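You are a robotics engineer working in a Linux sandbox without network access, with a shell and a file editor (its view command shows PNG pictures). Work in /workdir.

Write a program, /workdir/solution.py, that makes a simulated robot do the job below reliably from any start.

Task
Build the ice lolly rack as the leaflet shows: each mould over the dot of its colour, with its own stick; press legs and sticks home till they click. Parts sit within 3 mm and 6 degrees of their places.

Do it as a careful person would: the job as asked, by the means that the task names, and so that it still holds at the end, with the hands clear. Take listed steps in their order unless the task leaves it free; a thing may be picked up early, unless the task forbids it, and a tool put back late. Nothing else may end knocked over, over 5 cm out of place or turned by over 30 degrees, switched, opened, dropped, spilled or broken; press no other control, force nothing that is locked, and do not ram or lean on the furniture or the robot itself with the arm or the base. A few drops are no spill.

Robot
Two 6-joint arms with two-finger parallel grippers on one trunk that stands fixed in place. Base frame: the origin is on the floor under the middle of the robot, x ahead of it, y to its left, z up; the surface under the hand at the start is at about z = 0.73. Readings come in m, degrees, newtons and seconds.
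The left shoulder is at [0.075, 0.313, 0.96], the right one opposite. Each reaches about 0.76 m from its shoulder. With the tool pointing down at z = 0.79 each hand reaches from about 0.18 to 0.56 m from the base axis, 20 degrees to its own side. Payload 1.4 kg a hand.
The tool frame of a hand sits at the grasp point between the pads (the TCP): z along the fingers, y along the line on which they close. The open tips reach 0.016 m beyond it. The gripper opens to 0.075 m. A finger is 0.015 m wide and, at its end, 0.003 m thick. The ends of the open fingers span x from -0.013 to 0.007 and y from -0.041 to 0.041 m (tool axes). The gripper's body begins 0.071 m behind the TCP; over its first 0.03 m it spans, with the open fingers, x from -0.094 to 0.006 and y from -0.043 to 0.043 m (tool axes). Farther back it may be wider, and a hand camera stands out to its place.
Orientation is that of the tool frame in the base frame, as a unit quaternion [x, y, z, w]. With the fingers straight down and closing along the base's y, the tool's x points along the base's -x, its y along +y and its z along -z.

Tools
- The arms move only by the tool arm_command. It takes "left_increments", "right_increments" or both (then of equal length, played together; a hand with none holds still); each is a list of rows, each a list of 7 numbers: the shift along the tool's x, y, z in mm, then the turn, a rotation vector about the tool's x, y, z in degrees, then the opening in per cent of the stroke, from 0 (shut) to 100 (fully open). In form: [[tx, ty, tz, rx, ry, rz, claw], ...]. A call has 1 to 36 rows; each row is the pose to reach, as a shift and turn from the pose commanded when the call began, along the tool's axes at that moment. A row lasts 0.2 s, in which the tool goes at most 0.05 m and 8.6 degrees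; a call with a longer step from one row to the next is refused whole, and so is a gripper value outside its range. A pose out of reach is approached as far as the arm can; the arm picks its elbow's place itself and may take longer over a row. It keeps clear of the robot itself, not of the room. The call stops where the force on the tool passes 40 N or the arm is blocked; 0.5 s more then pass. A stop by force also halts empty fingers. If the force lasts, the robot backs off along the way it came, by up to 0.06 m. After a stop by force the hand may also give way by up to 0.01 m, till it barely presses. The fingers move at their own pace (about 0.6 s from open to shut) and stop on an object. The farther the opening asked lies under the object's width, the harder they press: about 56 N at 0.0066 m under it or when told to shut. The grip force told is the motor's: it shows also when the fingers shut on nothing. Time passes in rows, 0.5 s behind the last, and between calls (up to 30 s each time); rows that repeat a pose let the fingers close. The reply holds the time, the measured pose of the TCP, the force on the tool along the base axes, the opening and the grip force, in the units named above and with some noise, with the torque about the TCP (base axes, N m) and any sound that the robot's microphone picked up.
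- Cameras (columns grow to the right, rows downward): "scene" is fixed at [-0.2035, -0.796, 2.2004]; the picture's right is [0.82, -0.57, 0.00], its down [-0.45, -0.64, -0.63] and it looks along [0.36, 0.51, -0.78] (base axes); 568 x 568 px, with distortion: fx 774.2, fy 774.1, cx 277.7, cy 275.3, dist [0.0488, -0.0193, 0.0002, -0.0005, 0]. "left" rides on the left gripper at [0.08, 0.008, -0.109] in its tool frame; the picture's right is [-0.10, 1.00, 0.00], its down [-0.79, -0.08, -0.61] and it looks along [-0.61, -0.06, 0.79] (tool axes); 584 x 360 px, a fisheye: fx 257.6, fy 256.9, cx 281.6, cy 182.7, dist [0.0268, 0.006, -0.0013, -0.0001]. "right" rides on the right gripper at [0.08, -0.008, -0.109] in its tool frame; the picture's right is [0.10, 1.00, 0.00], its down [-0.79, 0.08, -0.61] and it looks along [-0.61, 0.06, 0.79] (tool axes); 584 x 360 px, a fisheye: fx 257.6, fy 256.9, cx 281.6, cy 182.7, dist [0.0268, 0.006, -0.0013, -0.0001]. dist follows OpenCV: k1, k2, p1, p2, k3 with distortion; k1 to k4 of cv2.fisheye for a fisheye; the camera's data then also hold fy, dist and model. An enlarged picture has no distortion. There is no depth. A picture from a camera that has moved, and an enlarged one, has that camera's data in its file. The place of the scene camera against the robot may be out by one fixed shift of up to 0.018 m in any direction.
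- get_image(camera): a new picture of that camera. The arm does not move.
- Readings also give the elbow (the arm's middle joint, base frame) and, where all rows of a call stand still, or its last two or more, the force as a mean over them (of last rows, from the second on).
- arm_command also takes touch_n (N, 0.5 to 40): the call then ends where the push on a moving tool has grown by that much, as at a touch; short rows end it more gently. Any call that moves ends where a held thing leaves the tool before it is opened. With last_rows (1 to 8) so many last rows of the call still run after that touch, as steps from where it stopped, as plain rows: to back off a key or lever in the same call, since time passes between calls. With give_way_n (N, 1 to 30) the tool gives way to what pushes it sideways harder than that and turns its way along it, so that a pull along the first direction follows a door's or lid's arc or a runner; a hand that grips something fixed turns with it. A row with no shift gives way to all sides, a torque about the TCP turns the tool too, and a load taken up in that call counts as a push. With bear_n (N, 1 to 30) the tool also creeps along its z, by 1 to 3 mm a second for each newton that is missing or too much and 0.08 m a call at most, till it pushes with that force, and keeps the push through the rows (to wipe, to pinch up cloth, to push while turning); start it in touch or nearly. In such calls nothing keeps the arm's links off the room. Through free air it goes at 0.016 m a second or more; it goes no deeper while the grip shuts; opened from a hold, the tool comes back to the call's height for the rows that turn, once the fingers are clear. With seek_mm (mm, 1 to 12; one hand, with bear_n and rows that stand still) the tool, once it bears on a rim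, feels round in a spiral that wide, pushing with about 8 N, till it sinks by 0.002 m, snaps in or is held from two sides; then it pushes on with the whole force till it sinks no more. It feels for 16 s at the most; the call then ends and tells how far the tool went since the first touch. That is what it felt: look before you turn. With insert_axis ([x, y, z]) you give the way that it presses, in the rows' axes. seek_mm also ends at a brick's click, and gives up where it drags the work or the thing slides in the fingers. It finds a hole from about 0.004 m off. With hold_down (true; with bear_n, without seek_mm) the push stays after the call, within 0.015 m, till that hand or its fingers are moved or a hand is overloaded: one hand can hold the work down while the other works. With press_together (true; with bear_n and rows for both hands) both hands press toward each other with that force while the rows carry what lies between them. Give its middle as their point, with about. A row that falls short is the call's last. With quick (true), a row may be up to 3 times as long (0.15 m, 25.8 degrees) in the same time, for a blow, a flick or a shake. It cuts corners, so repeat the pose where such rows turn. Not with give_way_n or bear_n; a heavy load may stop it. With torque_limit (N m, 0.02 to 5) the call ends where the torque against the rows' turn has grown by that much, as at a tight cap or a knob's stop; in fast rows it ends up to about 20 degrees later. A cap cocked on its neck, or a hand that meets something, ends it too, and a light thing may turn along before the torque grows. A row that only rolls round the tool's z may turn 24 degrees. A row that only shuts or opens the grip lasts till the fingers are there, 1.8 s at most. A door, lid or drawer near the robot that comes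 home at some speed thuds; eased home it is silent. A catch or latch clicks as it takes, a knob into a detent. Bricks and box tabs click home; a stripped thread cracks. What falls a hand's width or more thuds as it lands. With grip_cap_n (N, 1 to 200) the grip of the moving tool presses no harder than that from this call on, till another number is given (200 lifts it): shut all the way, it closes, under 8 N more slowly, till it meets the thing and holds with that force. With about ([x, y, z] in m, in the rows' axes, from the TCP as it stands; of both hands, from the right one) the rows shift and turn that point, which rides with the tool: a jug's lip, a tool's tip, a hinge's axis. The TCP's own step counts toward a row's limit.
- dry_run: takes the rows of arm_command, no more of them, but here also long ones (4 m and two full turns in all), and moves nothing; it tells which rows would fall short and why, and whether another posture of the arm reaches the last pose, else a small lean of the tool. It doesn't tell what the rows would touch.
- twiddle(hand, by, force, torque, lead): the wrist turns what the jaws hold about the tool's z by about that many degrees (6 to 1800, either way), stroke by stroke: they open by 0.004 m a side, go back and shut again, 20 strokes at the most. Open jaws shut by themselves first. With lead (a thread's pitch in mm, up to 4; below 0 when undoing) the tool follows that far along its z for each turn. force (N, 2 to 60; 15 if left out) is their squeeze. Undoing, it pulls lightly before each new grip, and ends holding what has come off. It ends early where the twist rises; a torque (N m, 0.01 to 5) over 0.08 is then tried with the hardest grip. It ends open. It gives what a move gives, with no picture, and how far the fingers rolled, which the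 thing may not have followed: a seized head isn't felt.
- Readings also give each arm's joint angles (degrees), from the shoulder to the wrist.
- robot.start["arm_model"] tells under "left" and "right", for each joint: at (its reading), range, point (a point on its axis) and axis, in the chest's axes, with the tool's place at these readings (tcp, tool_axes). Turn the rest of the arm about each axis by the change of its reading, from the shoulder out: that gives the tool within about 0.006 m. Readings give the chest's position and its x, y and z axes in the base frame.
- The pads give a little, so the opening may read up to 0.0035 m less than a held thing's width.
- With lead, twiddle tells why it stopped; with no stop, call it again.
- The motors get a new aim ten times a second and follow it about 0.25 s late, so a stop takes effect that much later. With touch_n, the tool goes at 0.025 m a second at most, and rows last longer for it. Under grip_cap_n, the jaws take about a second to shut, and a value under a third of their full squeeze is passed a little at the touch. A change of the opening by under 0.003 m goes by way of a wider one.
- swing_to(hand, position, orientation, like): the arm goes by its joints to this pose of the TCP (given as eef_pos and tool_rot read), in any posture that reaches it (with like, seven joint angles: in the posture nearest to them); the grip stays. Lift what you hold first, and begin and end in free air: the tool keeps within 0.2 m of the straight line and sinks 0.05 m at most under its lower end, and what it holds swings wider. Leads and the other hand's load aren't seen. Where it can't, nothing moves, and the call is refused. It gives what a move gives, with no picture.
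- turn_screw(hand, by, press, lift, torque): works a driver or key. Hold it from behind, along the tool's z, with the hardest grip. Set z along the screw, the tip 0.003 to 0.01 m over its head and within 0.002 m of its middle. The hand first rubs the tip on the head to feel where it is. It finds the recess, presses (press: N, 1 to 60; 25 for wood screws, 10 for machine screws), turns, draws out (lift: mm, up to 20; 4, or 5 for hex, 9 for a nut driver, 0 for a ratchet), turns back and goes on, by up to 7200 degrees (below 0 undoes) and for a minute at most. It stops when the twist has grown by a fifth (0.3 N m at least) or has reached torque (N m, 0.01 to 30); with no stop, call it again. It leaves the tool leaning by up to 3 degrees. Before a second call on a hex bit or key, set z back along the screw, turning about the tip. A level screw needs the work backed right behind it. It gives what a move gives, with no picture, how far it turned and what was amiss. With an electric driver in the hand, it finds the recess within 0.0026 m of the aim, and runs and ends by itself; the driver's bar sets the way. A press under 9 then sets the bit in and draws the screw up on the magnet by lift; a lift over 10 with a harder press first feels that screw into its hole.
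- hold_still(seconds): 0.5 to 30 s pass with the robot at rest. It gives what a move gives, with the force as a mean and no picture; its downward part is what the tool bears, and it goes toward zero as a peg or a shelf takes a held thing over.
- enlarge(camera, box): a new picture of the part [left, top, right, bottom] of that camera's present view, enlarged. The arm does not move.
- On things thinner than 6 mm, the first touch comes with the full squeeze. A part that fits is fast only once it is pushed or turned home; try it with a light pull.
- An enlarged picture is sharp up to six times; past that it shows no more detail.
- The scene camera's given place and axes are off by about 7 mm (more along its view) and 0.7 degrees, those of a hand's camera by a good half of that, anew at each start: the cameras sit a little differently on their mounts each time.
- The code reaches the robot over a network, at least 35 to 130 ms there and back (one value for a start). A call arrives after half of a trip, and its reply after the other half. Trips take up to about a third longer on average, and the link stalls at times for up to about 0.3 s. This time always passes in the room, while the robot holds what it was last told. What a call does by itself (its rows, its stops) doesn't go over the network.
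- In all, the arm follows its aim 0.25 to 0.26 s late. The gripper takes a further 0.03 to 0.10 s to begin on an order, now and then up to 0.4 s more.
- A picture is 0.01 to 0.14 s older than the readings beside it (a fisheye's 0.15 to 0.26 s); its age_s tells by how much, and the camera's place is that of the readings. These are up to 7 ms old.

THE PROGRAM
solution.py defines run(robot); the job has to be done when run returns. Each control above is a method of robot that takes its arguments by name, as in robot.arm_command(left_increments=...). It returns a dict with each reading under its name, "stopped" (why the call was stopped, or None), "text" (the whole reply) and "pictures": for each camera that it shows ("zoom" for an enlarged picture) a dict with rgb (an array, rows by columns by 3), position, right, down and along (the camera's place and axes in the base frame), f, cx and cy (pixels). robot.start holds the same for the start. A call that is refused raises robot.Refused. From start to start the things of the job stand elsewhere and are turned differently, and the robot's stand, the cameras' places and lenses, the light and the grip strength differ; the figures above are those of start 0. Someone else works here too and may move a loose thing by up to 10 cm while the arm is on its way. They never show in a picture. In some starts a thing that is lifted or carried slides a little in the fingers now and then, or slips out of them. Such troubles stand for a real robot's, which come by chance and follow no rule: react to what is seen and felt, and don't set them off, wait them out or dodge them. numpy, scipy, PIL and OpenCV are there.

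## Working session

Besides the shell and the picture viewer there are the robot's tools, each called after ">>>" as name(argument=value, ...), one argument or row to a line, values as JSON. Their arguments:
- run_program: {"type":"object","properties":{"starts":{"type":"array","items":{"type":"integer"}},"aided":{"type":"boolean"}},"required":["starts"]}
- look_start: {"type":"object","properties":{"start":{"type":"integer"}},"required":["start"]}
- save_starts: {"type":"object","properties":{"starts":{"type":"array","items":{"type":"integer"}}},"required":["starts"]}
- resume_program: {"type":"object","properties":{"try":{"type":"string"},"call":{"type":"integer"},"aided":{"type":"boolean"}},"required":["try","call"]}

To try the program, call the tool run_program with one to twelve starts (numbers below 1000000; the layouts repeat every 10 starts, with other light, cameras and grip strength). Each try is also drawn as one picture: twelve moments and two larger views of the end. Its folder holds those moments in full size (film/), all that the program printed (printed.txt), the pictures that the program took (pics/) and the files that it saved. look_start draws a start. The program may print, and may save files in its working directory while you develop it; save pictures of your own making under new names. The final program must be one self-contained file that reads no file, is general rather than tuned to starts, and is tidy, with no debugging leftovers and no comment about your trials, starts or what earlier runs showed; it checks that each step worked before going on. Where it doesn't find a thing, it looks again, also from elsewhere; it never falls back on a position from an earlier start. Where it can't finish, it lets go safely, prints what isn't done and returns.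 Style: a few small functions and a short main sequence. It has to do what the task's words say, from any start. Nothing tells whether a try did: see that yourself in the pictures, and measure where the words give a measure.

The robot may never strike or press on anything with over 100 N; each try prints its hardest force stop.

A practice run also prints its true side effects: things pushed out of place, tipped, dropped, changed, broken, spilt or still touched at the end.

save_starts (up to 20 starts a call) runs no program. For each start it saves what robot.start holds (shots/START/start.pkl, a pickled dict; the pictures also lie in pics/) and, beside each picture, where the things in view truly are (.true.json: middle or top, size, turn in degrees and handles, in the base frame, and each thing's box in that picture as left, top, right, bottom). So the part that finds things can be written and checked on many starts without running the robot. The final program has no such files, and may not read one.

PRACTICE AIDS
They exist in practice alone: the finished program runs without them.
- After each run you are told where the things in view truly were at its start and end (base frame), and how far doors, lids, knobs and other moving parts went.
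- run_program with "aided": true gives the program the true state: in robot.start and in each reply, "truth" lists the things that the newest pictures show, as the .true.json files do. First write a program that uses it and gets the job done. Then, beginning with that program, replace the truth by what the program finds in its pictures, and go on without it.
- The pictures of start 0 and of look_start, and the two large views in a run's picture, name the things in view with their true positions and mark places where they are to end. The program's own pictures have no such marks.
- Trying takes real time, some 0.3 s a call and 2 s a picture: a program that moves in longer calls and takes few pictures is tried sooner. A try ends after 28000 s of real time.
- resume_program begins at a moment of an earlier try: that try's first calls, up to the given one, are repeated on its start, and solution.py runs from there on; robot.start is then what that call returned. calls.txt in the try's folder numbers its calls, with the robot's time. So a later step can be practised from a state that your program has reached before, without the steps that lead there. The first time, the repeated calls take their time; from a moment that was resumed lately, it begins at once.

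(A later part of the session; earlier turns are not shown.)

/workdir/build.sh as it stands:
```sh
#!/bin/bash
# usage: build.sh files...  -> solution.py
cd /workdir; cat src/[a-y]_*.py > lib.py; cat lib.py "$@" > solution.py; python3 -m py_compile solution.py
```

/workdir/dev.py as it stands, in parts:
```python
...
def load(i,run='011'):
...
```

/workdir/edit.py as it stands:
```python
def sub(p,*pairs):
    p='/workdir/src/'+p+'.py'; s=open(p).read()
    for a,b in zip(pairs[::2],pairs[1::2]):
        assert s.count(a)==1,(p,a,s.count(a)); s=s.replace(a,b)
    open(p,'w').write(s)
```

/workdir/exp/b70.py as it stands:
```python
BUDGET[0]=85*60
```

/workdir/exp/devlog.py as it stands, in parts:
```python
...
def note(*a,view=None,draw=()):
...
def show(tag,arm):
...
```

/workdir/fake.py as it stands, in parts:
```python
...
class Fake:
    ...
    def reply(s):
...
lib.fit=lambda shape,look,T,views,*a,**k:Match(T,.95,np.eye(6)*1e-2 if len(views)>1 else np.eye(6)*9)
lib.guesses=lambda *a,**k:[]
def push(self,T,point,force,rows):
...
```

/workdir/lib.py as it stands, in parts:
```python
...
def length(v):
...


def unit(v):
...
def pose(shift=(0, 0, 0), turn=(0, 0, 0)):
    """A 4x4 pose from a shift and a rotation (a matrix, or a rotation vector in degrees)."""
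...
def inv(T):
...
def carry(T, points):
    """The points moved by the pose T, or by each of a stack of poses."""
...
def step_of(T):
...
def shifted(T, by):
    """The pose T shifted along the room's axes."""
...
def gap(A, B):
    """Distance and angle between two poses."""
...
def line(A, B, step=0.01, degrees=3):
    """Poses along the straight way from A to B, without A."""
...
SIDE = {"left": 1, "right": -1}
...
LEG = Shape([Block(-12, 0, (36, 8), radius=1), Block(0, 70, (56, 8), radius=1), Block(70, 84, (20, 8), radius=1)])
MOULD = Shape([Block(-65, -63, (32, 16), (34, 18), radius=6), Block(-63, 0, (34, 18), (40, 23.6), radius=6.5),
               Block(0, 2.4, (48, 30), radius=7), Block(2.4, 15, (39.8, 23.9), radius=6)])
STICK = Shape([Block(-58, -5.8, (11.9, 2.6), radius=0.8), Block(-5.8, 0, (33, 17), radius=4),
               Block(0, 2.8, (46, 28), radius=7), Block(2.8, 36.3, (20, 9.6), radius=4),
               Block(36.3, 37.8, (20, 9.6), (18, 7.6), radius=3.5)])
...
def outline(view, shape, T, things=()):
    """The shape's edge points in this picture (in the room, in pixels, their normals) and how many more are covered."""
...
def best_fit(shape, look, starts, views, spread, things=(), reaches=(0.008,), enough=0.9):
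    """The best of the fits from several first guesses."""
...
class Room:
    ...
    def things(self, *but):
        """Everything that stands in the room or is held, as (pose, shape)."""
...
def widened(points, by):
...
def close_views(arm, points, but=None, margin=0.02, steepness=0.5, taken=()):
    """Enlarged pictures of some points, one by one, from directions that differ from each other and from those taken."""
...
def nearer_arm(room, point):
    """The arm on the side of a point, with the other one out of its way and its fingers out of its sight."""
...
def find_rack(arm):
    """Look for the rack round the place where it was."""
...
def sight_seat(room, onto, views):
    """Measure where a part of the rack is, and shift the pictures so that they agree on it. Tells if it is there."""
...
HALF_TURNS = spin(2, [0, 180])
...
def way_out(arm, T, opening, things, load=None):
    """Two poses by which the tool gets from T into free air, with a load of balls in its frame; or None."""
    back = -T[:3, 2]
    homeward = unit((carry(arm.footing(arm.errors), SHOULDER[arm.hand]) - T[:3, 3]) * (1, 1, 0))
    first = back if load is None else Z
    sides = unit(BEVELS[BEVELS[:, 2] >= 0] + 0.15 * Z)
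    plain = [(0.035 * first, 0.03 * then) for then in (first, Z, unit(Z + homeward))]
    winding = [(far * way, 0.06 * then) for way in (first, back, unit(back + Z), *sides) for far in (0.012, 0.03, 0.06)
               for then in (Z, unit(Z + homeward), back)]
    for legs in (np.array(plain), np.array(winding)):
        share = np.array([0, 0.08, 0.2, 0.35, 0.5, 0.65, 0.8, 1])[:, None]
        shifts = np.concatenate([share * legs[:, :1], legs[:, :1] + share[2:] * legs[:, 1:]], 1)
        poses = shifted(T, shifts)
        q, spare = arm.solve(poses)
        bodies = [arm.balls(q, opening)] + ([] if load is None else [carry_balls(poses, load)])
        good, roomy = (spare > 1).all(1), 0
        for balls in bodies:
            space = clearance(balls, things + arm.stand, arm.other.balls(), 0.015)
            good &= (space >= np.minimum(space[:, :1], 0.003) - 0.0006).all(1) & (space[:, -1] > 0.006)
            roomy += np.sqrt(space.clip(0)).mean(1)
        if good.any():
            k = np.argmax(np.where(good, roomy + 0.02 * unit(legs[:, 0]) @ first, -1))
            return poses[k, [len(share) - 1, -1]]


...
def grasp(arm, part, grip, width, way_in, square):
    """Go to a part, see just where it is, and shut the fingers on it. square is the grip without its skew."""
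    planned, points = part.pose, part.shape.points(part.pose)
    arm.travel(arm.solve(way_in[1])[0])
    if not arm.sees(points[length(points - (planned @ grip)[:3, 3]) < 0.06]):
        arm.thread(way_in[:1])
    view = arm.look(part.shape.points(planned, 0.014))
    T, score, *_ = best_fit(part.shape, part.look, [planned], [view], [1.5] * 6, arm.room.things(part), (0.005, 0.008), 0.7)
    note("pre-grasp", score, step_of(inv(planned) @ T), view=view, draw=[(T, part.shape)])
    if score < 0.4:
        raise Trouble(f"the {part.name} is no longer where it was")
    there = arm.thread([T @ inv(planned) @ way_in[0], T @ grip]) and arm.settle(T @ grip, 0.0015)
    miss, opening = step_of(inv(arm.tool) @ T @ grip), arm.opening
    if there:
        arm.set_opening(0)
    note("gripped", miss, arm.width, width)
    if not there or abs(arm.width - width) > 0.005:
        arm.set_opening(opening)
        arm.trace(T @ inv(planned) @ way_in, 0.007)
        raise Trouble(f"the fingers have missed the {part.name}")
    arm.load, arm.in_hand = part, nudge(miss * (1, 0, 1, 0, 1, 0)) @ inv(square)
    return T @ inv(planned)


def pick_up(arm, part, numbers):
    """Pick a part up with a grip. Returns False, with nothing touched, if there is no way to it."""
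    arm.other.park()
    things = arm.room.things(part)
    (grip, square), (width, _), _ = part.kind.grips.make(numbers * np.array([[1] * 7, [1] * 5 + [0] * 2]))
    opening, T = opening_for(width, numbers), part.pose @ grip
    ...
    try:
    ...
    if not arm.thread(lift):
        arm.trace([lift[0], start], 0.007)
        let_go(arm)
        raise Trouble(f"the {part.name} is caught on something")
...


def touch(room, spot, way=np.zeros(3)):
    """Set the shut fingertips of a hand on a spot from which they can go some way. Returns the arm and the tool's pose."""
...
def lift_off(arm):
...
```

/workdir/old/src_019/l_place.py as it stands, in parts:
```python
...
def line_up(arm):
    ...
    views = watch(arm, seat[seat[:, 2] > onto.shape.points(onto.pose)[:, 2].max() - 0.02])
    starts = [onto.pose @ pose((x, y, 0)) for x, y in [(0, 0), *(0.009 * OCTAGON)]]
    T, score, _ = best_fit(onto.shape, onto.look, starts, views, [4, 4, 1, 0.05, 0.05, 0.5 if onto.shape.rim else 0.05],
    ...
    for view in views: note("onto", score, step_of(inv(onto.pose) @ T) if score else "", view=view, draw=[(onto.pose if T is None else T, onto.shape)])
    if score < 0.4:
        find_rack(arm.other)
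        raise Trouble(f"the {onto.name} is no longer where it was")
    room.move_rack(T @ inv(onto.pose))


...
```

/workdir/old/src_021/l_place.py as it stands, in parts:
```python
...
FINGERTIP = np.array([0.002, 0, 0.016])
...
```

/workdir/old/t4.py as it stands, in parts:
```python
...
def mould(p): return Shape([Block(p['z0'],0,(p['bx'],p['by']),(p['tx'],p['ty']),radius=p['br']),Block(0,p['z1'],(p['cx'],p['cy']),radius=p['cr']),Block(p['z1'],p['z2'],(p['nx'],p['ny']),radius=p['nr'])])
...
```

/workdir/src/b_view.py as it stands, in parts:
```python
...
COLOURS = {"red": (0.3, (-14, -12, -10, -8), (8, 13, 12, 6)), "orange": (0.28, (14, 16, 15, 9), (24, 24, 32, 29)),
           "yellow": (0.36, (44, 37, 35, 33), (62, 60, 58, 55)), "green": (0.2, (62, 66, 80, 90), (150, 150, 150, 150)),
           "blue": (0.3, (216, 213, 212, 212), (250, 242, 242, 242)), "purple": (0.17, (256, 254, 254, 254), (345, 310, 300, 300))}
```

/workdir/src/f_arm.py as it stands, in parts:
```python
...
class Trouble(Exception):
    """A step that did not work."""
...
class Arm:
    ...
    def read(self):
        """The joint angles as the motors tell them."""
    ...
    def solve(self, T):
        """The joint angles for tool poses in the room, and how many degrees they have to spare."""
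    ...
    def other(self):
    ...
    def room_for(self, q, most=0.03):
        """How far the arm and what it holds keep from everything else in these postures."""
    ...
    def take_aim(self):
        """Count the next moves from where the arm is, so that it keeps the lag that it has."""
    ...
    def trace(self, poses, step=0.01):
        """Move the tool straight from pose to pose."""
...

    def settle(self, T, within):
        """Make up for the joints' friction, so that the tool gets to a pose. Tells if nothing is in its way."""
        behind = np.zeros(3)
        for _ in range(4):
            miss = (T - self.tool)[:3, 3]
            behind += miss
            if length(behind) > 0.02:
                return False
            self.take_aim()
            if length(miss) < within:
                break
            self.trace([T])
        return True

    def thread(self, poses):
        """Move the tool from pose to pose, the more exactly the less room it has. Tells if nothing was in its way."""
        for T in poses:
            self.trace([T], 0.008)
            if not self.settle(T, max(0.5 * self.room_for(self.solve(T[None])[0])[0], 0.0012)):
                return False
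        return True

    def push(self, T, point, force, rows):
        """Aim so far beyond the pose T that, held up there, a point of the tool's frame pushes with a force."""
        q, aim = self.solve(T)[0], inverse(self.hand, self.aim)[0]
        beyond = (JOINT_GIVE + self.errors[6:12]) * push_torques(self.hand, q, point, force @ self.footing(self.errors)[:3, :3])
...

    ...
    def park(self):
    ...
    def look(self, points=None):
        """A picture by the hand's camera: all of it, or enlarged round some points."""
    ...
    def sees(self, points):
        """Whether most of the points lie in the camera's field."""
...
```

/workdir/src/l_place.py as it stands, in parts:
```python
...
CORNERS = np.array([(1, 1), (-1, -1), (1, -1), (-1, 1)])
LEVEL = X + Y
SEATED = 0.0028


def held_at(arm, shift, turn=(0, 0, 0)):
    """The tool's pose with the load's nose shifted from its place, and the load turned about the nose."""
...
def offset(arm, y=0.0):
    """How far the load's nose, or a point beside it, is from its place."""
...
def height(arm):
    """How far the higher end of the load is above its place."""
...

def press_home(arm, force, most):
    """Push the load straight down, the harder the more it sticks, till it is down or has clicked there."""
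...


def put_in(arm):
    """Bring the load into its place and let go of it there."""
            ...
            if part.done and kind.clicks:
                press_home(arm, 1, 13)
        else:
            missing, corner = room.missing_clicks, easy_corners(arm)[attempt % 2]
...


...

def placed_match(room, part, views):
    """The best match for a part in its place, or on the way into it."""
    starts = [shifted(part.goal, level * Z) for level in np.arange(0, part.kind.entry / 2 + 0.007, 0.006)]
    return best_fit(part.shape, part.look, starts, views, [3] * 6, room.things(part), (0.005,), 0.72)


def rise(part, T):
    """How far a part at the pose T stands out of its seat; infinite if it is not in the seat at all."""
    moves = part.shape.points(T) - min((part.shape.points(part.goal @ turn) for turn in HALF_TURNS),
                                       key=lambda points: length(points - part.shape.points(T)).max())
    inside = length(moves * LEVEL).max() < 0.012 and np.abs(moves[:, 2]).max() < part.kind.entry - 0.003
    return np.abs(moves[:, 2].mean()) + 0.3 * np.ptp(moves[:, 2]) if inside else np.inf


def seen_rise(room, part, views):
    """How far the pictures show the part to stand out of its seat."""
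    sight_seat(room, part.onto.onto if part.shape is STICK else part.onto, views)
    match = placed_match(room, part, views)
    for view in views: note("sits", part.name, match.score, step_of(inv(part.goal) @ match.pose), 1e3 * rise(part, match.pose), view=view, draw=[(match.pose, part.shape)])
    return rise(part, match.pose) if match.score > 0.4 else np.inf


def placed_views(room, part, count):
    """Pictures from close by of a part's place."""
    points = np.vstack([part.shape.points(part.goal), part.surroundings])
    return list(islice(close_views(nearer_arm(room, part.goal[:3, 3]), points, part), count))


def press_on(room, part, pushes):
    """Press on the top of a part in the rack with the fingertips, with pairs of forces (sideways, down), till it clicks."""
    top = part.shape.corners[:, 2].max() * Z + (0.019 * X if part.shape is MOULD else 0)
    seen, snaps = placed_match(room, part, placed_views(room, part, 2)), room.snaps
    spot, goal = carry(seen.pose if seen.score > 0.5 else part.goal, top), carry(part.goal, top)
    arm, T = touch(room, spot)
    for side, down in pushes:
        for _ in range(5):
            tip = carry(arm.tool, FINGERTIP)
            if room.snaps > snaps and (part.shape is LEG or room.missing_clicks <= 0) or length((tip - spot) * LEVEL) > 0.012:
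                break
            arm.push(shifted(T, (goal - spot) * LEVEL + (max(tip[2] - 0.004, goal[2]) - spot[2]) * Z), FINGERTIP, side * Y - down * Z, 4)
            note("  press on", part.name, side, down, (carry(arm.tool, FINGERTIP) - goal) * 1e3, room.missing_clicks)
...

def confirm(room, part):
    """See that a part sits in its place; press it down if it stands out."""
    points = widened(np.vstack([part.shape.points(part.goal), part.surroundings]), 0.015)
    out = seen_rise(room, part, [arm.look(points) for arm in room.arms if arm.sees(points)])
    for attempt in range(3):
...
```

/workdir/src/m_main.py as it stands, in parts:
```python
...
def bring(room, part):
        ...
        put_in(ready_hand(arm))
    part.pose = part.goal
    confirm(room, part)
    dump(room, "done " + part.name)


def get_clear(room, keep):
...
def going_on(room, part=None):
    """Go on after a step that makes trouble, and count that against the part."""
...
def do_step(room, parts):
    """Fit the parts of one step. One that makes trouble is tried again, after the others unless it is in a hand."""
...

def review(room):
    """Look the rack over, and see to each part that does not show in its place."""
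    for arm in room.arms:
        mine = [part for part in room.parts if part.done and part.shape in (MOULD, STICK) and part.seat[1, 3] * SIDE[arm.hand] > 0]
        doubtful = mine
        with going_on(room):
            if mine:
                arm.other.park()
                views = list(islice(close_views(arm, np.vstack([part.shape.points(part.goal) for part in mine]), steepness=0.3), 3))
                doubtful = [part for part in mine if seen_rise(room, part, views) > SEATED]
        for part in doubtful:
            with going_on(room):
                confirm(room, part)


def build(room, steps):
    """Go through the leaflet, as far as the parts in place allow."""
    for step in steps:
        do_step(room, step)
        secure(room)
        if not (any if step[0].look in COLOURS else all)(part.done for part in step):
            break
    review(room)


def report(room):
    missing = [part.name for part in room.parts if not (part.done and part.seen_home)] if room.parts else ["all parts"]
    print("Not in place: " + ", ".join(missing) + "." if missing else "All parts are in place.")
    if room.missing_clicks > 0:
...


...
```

View /workdir/v/a.png

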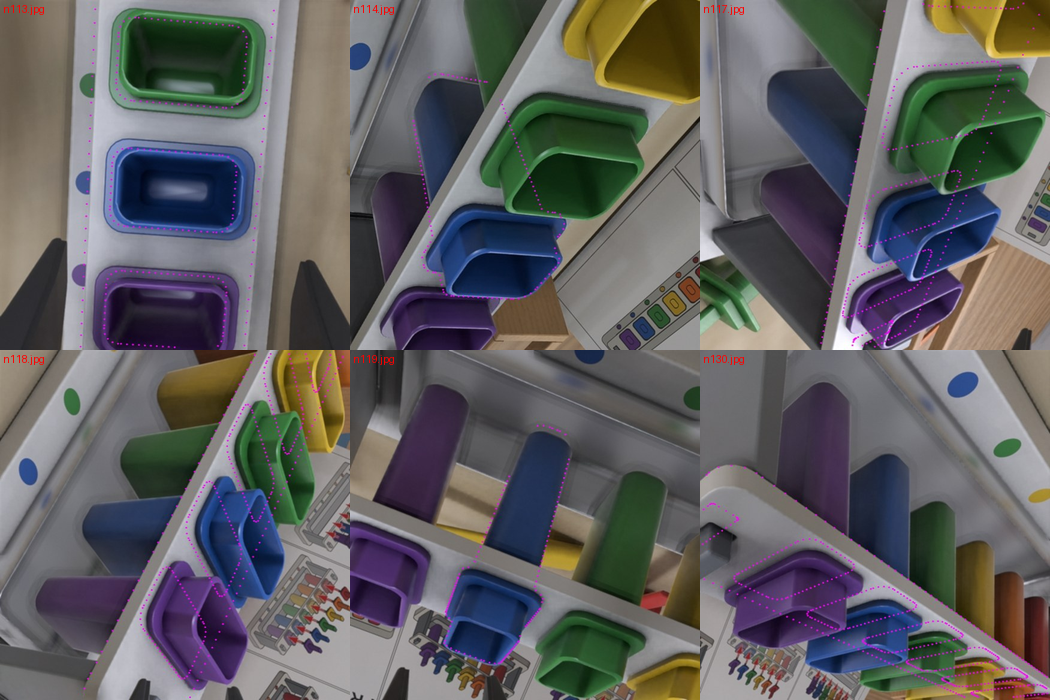

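```bash
cd /workdir; export OMP_NUM_THREADS=1; cat > /tmp/e1.py <<'E'
from edit import sub
import re
# ---- arm
s=open('src/f_arm.py').read()
a=s.index('    def settle(self'); b=s.index('    def push(self')
s=s[:a]+'''    def settle(self, T, within):
        """Make up for the joints' friction, so that the tool gets to a pose. Tells if nothing is in its way."""
        lag = pose()
        for _ in range(4):
            miss, aim, force = gap(self.tool, T)[0], self.aim, length(self.room.reply[self.hand + "_force"])
            self.take_aim()
            lag = inv(self.aim) @ aim @ lag
            if miss < within:
                break
            if length(lag[:3, 3]) > (0.008 if force > 9 else 0.021):
                self.aim = self.aim @ lag
                self.trace([self.tool])
                return miss < 0.004
            self.trace([T])
        return True

    def thread(self, poses, step=0.036):
        """Move the tool from pose to pose, the more exactly the less room it has. Tells if nothing was in its way."""
        for T in np.vstack([line(a, b, step, 90) for a, b in zip([self.tool, *poses], poses)]):
            self.trace([T], 0.008)
            if not self.settle(T, max(0.5 * self.room_for(self.solve(T[None])[0])[0], 0.0012)):
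                return False
        return True

'''+s[b:]
open('src/f_arm.py','w').write(s)
# ---- rack height
sub('h_find','''    starts = [onto.pose @ pose((x, y, 0)) for x, y in''','''    starts = [onto.pose @ pose((x, y, -room.parts[0].pose[2, 3])) for x, y in''')
# ---- moves
sub('k_moves','''    for legs in (np.array(plain), np.array(winding)):
        share = np.array([0, 0.08, 0.2, 0.35, 0.5, 0.65, 0.8, 1])[:, None]
''','''    share = np.array([0, 0.08, 0.2, 0.33, 0.46, 0.6, 0.73, 0.86, 1])[:, None]
    for legs, growth in ((np.array(plain), 0.12), (np.array(winding), 0.12), (np.array(winding), 0)):
''','''            good &= (space >= np.minimum(space[:, :1], 0.003) - 0.0006).all(1) & (space[:, -1] > 0.006)
''','''            least = np.minimum(space[:, :1] + growth * length(shifts), 0.003 + 0.02 * growth) - 0.0006
            good &= (space >= least).all(1) & (space[:, -1] > 0.006)
''','''roomy + 0.02 * unit(legs[:, 0]) @ first, -1))''','''roomy + 0.02 * unit(legs[:, 0]) @ first + arm.room.random.normal(0, 0.002, len(legs)), -1))''',
'''    view = arm.look(part.shape.points(planned, 0.014))
    T, score, *_ = best_fit(part.shape, part.look, [planned], [view], [1.5] * 6, arm.room.things(part), (0.005, 0.008), 0.7)
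''','''    view, things = arm.look(part.shape.points(planned, 0.014)), arm.room.things(part)
    T, score, *_ = best_fit(part.shape, part.look, [planned], [view], [1.5] * 6, things, (0.005, 0.008), 0.7)
''','''    if score < 0.4:
        raise Trouble(f"the {part.name} is no longer where it was")
''','''    if score < 0.4:
        T, (shown, *_, covered) = planned, outline(view, part.shape, planned, things)
        if len(shown) > 20 + covered / 2:
            raise Trouble(f"the {part.name} is no longer where it was")
''','''        arm.trace([lift[0], start], 0.007)
''','''        arm.thread([start] if gap(arm.tool, start)[0] < gap(lift[0], start)[0] + 0.005 else [lift[0], start], 0.012)
''')
# ---- placing
s=open('src/l_place.py').read()
a=s.index('def press_home'); b=s.index('def put_in')
s=s[:a]+'''def press_home(arm, force, most, aim=np.zeros(3)):
    """Push the load straight down, the harder the more it sticks, till it is down or has clicked there."""
    room, part = arm.room, arm.load
    while force < most and length(offset(arm) * LEVEL) < 0.008 and height(arm) > (-0.005 if part.kind.clicks else 0.0025):
        before, snaps, clicked = height(arm), room.snaps, part.clicked
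        push(arm, held_at(arm, aim + max(offset(arm)[2] - 0.007, -0.001) * Z), -force * Z, 4)
        show("press %g" % force, arm)
        part.clicked |= part.kind.clicks and (room.missing_clicks <= 0 or room.snaps > snaps and height(arm) < 0.003)
        if clicked or part.clicked and room.missing_clicks <= 0:
            break
        force += 1.6 * (before - height(arm) < 0.003)


def press_stick(arm):
    """Press the stick into its mould. While its plug stands on the mould's rim, set it down again a little elsewhere."""
    press_home(arm, 1, 10)
    for aim in np.c_[np.vstack([(0, 0), CORNERS * (0.0022, 0.0016)]), np.zeros(5)]:
        if arm.load.clicked or height(arm) < 0.0045:
            break
        push(arm, arm.tool, -0.5 * Z, 5)
        over = held_at(arm, aim + (offset(arm)[2] + 0.002) * Z)
        arm.trace([shifted(arm.tool, 0.002 * Z), over], 0.003)
        arm.settle(over, 0.001)
        show("again", arm)
        press_home(arm, 2.6, 10, aim)


'''+s[b:]
a=s.index('def placed_match')
s=s[:a]+'''def placed_match(room, part, views):
    """The best match for a part in its place, or on the way into it."""
    shifts = [level * Z for level in np.arange(0, part.kind.entry / 2 + 0.007, 0.006)]
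    starts = [part.goal @ pose(shift) for shift in shifts + [(x, y, 0.006) for x, y in 0.005 * CORNERS]]
    return best_fit(part.shape, part.look, starts, views, [3] * 6, room.things(part), (0.005,), 0.72)


def rise(part, T):
    """How far a part at the pose T stands out of its seat; infinite if it is not in the seat at all."""
    moves = part.shape.points(T) - min((part.shape.points(part.goal @ turn) for turn in HALF_TURNS),
                                       key=lambda points: length(points - part.shape.points(T)).max())
    inside = length(moves * LEVEL).max() < 0.012 and np.abs(moves[:, 2]).max() < part.kind.entry - 0.003
    return np.abs(moves[:, 2].mean()) + 0.3 * np.ptp(moves[:, 2]) if inside else np.inf


def seen_rise(room, part, views):
    """How far the pictures show the part to stand out of its seat, going by the rack in them or by the arms alone."""
    sight_seat(room, part.onto.onto if part.shape is STICK else part.onto, views)
    match = placed_match(room, part, views)
    for view in views: note("sits", part.name, match.score, step_of(inv(part.goal) @ match.pose), 1e3 * rise(part, match.pose), view=view, draw=[(match.pose, part.shape)])
    return min(rise(part, shifted(match.pose, z * Z)) for z in (0, room.parts[0].pose[2, 3])) if match.score > 0.4 else np.inf


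def placed_views(room, part, count):
    """Pictures from close by of a part's place."""
    points = np.vstack([part.shape.points(part.goal), part.surroundings])
    return list(islice(close_views(nearer_arm(room, part.goal[:3, 3]), points, part), count))


LIGHT = [-3 * Z, -6 * Z]
FIRM = [-4 * Z, -7 * Z, -10 * Z, -13 * Z]
ROCKING = [-4 * Z, -8 * Z, 1.5 * Y - 6 * Z, -1.5 * Y - 6 * Z]
STIRRING = [(x, y, -down) for x, y in 1.1 * CORNERS for down in (2.5, 9)]


def press_on(room, part, forces):
    """Press on the top of a part in the rack with the fingertips, with one force after the other, till it clicks."""
    top = part.shape.corners[:, 2].max() * Z + (0.019 * X if part.shape is MOULD else 0)
    seen, snaps = placed_match(room, part, placed_views(room, part, 2)), room.snaps
    spot, goal = carry(seen.pose if seen.score > 0.45 else part.goal, top), carry(part.goal, top)
    arm, T = touch(room, spot)
    for force in forces:
        for _ in range(5):
            tip = carry(arm.tool, FINGERTIP)
            if room.snaps > snaps and (part.shape is LEG or room.missing_clicks <= 0) or length((tip - spot) * LEVEL) > 0.012:
                break
            arm.push(shifted(T, (goal - spot) * LEVEL + (max(tip[2] - 0.004, goal[2]) - spot[2]) * Z), FINGERTIP, np.array(force), 4)
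            note("  press on", part.name, force, (carry(arm.tool, FINGERTIP) - goal) * 1e3, room.missing_clicks)
            if carry(arm.tool, FINGERTIP)[2] > tip[2] - 0.003:
                break
    lift_off(arm)


def secure(room):
    """Press on legs and sticks till no click is missing. After any pop the legs come first, since they pop out easily."""
    legs, sticks = ([part for part in room.parts if part.done and part.shape is shape] for shape in (LEG, STICK))
    unsure = [part for part in sticks if not part.clicked]
    rounds = [(unsure, FIRM), (legs, ROCKING), (unsure, STIRRING), (sticks, FIRM), (legs, ROCKING), (sticks, STIRRING)]
    harder, pops_before = ((part, forces) for parts, forces in rounds for part in parts), dict.fromkeys(legs, -1)
    for _ in range(10 + 8 * len(sticks)):
        due = [(leg, LIGHT) for leg in sorted(legs, key=pops_before.get) if pops_before[leg] < room.pops]
        part, forces = next(chain(due, harder), (None, None))
        if part is None or room.missing_clicks <= 0:
            break
        pops_before[part] = room.pops
        with going_on(room):
            press_on(room, part, forces)
    for part in sticks:
        part.clicked = room.missing_clicks <= 0


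def confirm(room, part):
    """See that a part sits in its place; press it down if it stands out. A stick's height is told better by its click."""
    points, most = widened(np.vstack([part.shape.points(part.goal), part.surroundings]), 0.015), 0.009 if part.clicked else 0.003
    out = seen_rise(room, part, [arm.look(points) for arm in room.arms if arm.sees(points)])
    for attempt in range(3):
        if out < most:
            break
        if attempt == 1 and out < np.inf:
            press_on(room, part, FIRM if part.shape is STICK else LIGHT)
        elif attempt == 1:
            find_rack(nearer_arm(room, part.goal[:3, 3]))
        out = seen_rise(room, part, placed_views(room, part, 3))
    part.seen_home = out < most
    if not part.seen_home:
        part.done = part.shape is STICK and (part.clicked or out < np.inf)
        raise Trouble(f"the {part.name} does not sit in its place")
'''
open('src/l_place.py','w').write(s)
sub('l_place','''                press_home(arm, 1, 13)
''','''                press_stick(arm)
''')
sub('m_main','''    part.pose = part.goal
    confirm(room, part)
''','''    part.pose = part.goal
    if part.shape is STICK and not part.clicked:
        secure(room)
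    confirm(room, part)
''')
s=open('src/m_main.py').read()
a=s.index('def review'); b=s.index('def report')
s=s[:a]+'''def review(room):
    """Look the rack over, and see to each mould without a stick and each stick that does not show in its place."""
    covered = [part.onto for part in room.parts if part.done]
    for arm in room.arms:
        doubtful = [part for part in room.parts if part.done and part.look in COLOURS and part not in covered
                    and part.seat[1, 3] * SIDE[arm.hand] > 0]
        with going_on(room):
            if doubtful:
                arm.other.park()
                views = list(islice(close_views(arm, np.vstack([part.shape.points(part.goal) for part in doubtful]), steepness=0.3), 3))
                doubtful = [part for part in doubtful if seen_rise(room, part, views) > leeway(part)]
        for part in doubtful:
            with going_on(room):
                confirm(room, part)


def build(room, steps):
    """Go through the leaflet, as far as the parts in place allow."""
    for step in steps:
        do_step(room, step)
        if step is steps[-1]:
            review(room)
        secure(room)
        if not (any if step[0].look in COLOURS else all)(part.done for part in step):
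            break


'''+s[b:]
open('src/m_main.py','w').write(s)
sub('l_place','''def confirm(room, part):
    """See that a part sits in its place; press it down if it stands out. A stick's height is told better by its click."""
    points, most = widened(np.vstack([part.shape.points(part.goal), part.surroundings]), 0.015), 0.009 if part.clicked else 0.003
''','''def leeway(part):
    """How far a part may seem to stand out. Whether a stick is quite home is told better by its click than by pictures."""
    return 0.009 if part.shape is STICK and part.clicked else 0.003


def confirm(room, part):
    """See that a part sits in its place; press it down if it stands out."""
    points, most = widened(np.vstack([part.shape.points(part.goal), part.surroundings]), 0.015), leeway(part)
''','''SEATED = 0.0028
''','')
E
PYTHONPATH=. python3 /tmp/e1.py; ./build.sh exp/devlog.py exp/b70.py; grep -n SEATED src/*; cat exp/short.py
```

```text
BUDGET[0]=32*60
def _run(robot):
    room=Room(robot)
    with going_on(room):
        steps=take_stock(room)
        k=int(abs(room.robot_pose[0,3])*1e4)%3
        steps=[steps[0],steps[2],steps[3],[steps[4][k],steps[4][k+3],steps[4][(k+1)%3]],[steps[5][k],steps[5][k+3],steps[5][(k+1)%3]]]
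        build(room,steps)
    get_clear(room,keep=False)
    report(room)
```

```bash
cd /workdir; export OMP_NUM_THREADS=1; sed -i 's/^lib.guesses=lambda \*a,\*\*k:\[\]/lib.guesses=lambda *a,**k:[]\nlib.outline=None/' fake.py; (MISS=0.3 timeout 550 python3 fake.py 1 > /tmp/f1.txt 2>&1 &  MISS=0.3 timeout 550 python3 fake.py 8 > /tmp/f8.txt 2>&1; wait); for f in /tmp/f1.txt /tmp/f8.txt; do grep -E "TROUBLE|END|Error|File|!!!" $f | head -20; done
```

```text
#340 t513 c33 TROUBLE neither hand can get at the blue mould
#507 t771 c55 TROUBLE neither hand can get at the orange stick
END 1 [] calls 819 pics 140 t 1278 cpu 91
#229 t345 c17 TROUBLE neither hand can get at the orange mould
END 8 [] calls 844 pics 144 t 1297 cpu 101
```

```bash
cd /workdir; rm -rf old/src_024; cp -r src old/src_024; echo 'BUDGET[0]=95*60' > exp/b70.py; ./build.sh exp/devlog.py exp/b70.py; rm -rf runs/00* runs/01*
```

```text
(no output)
```

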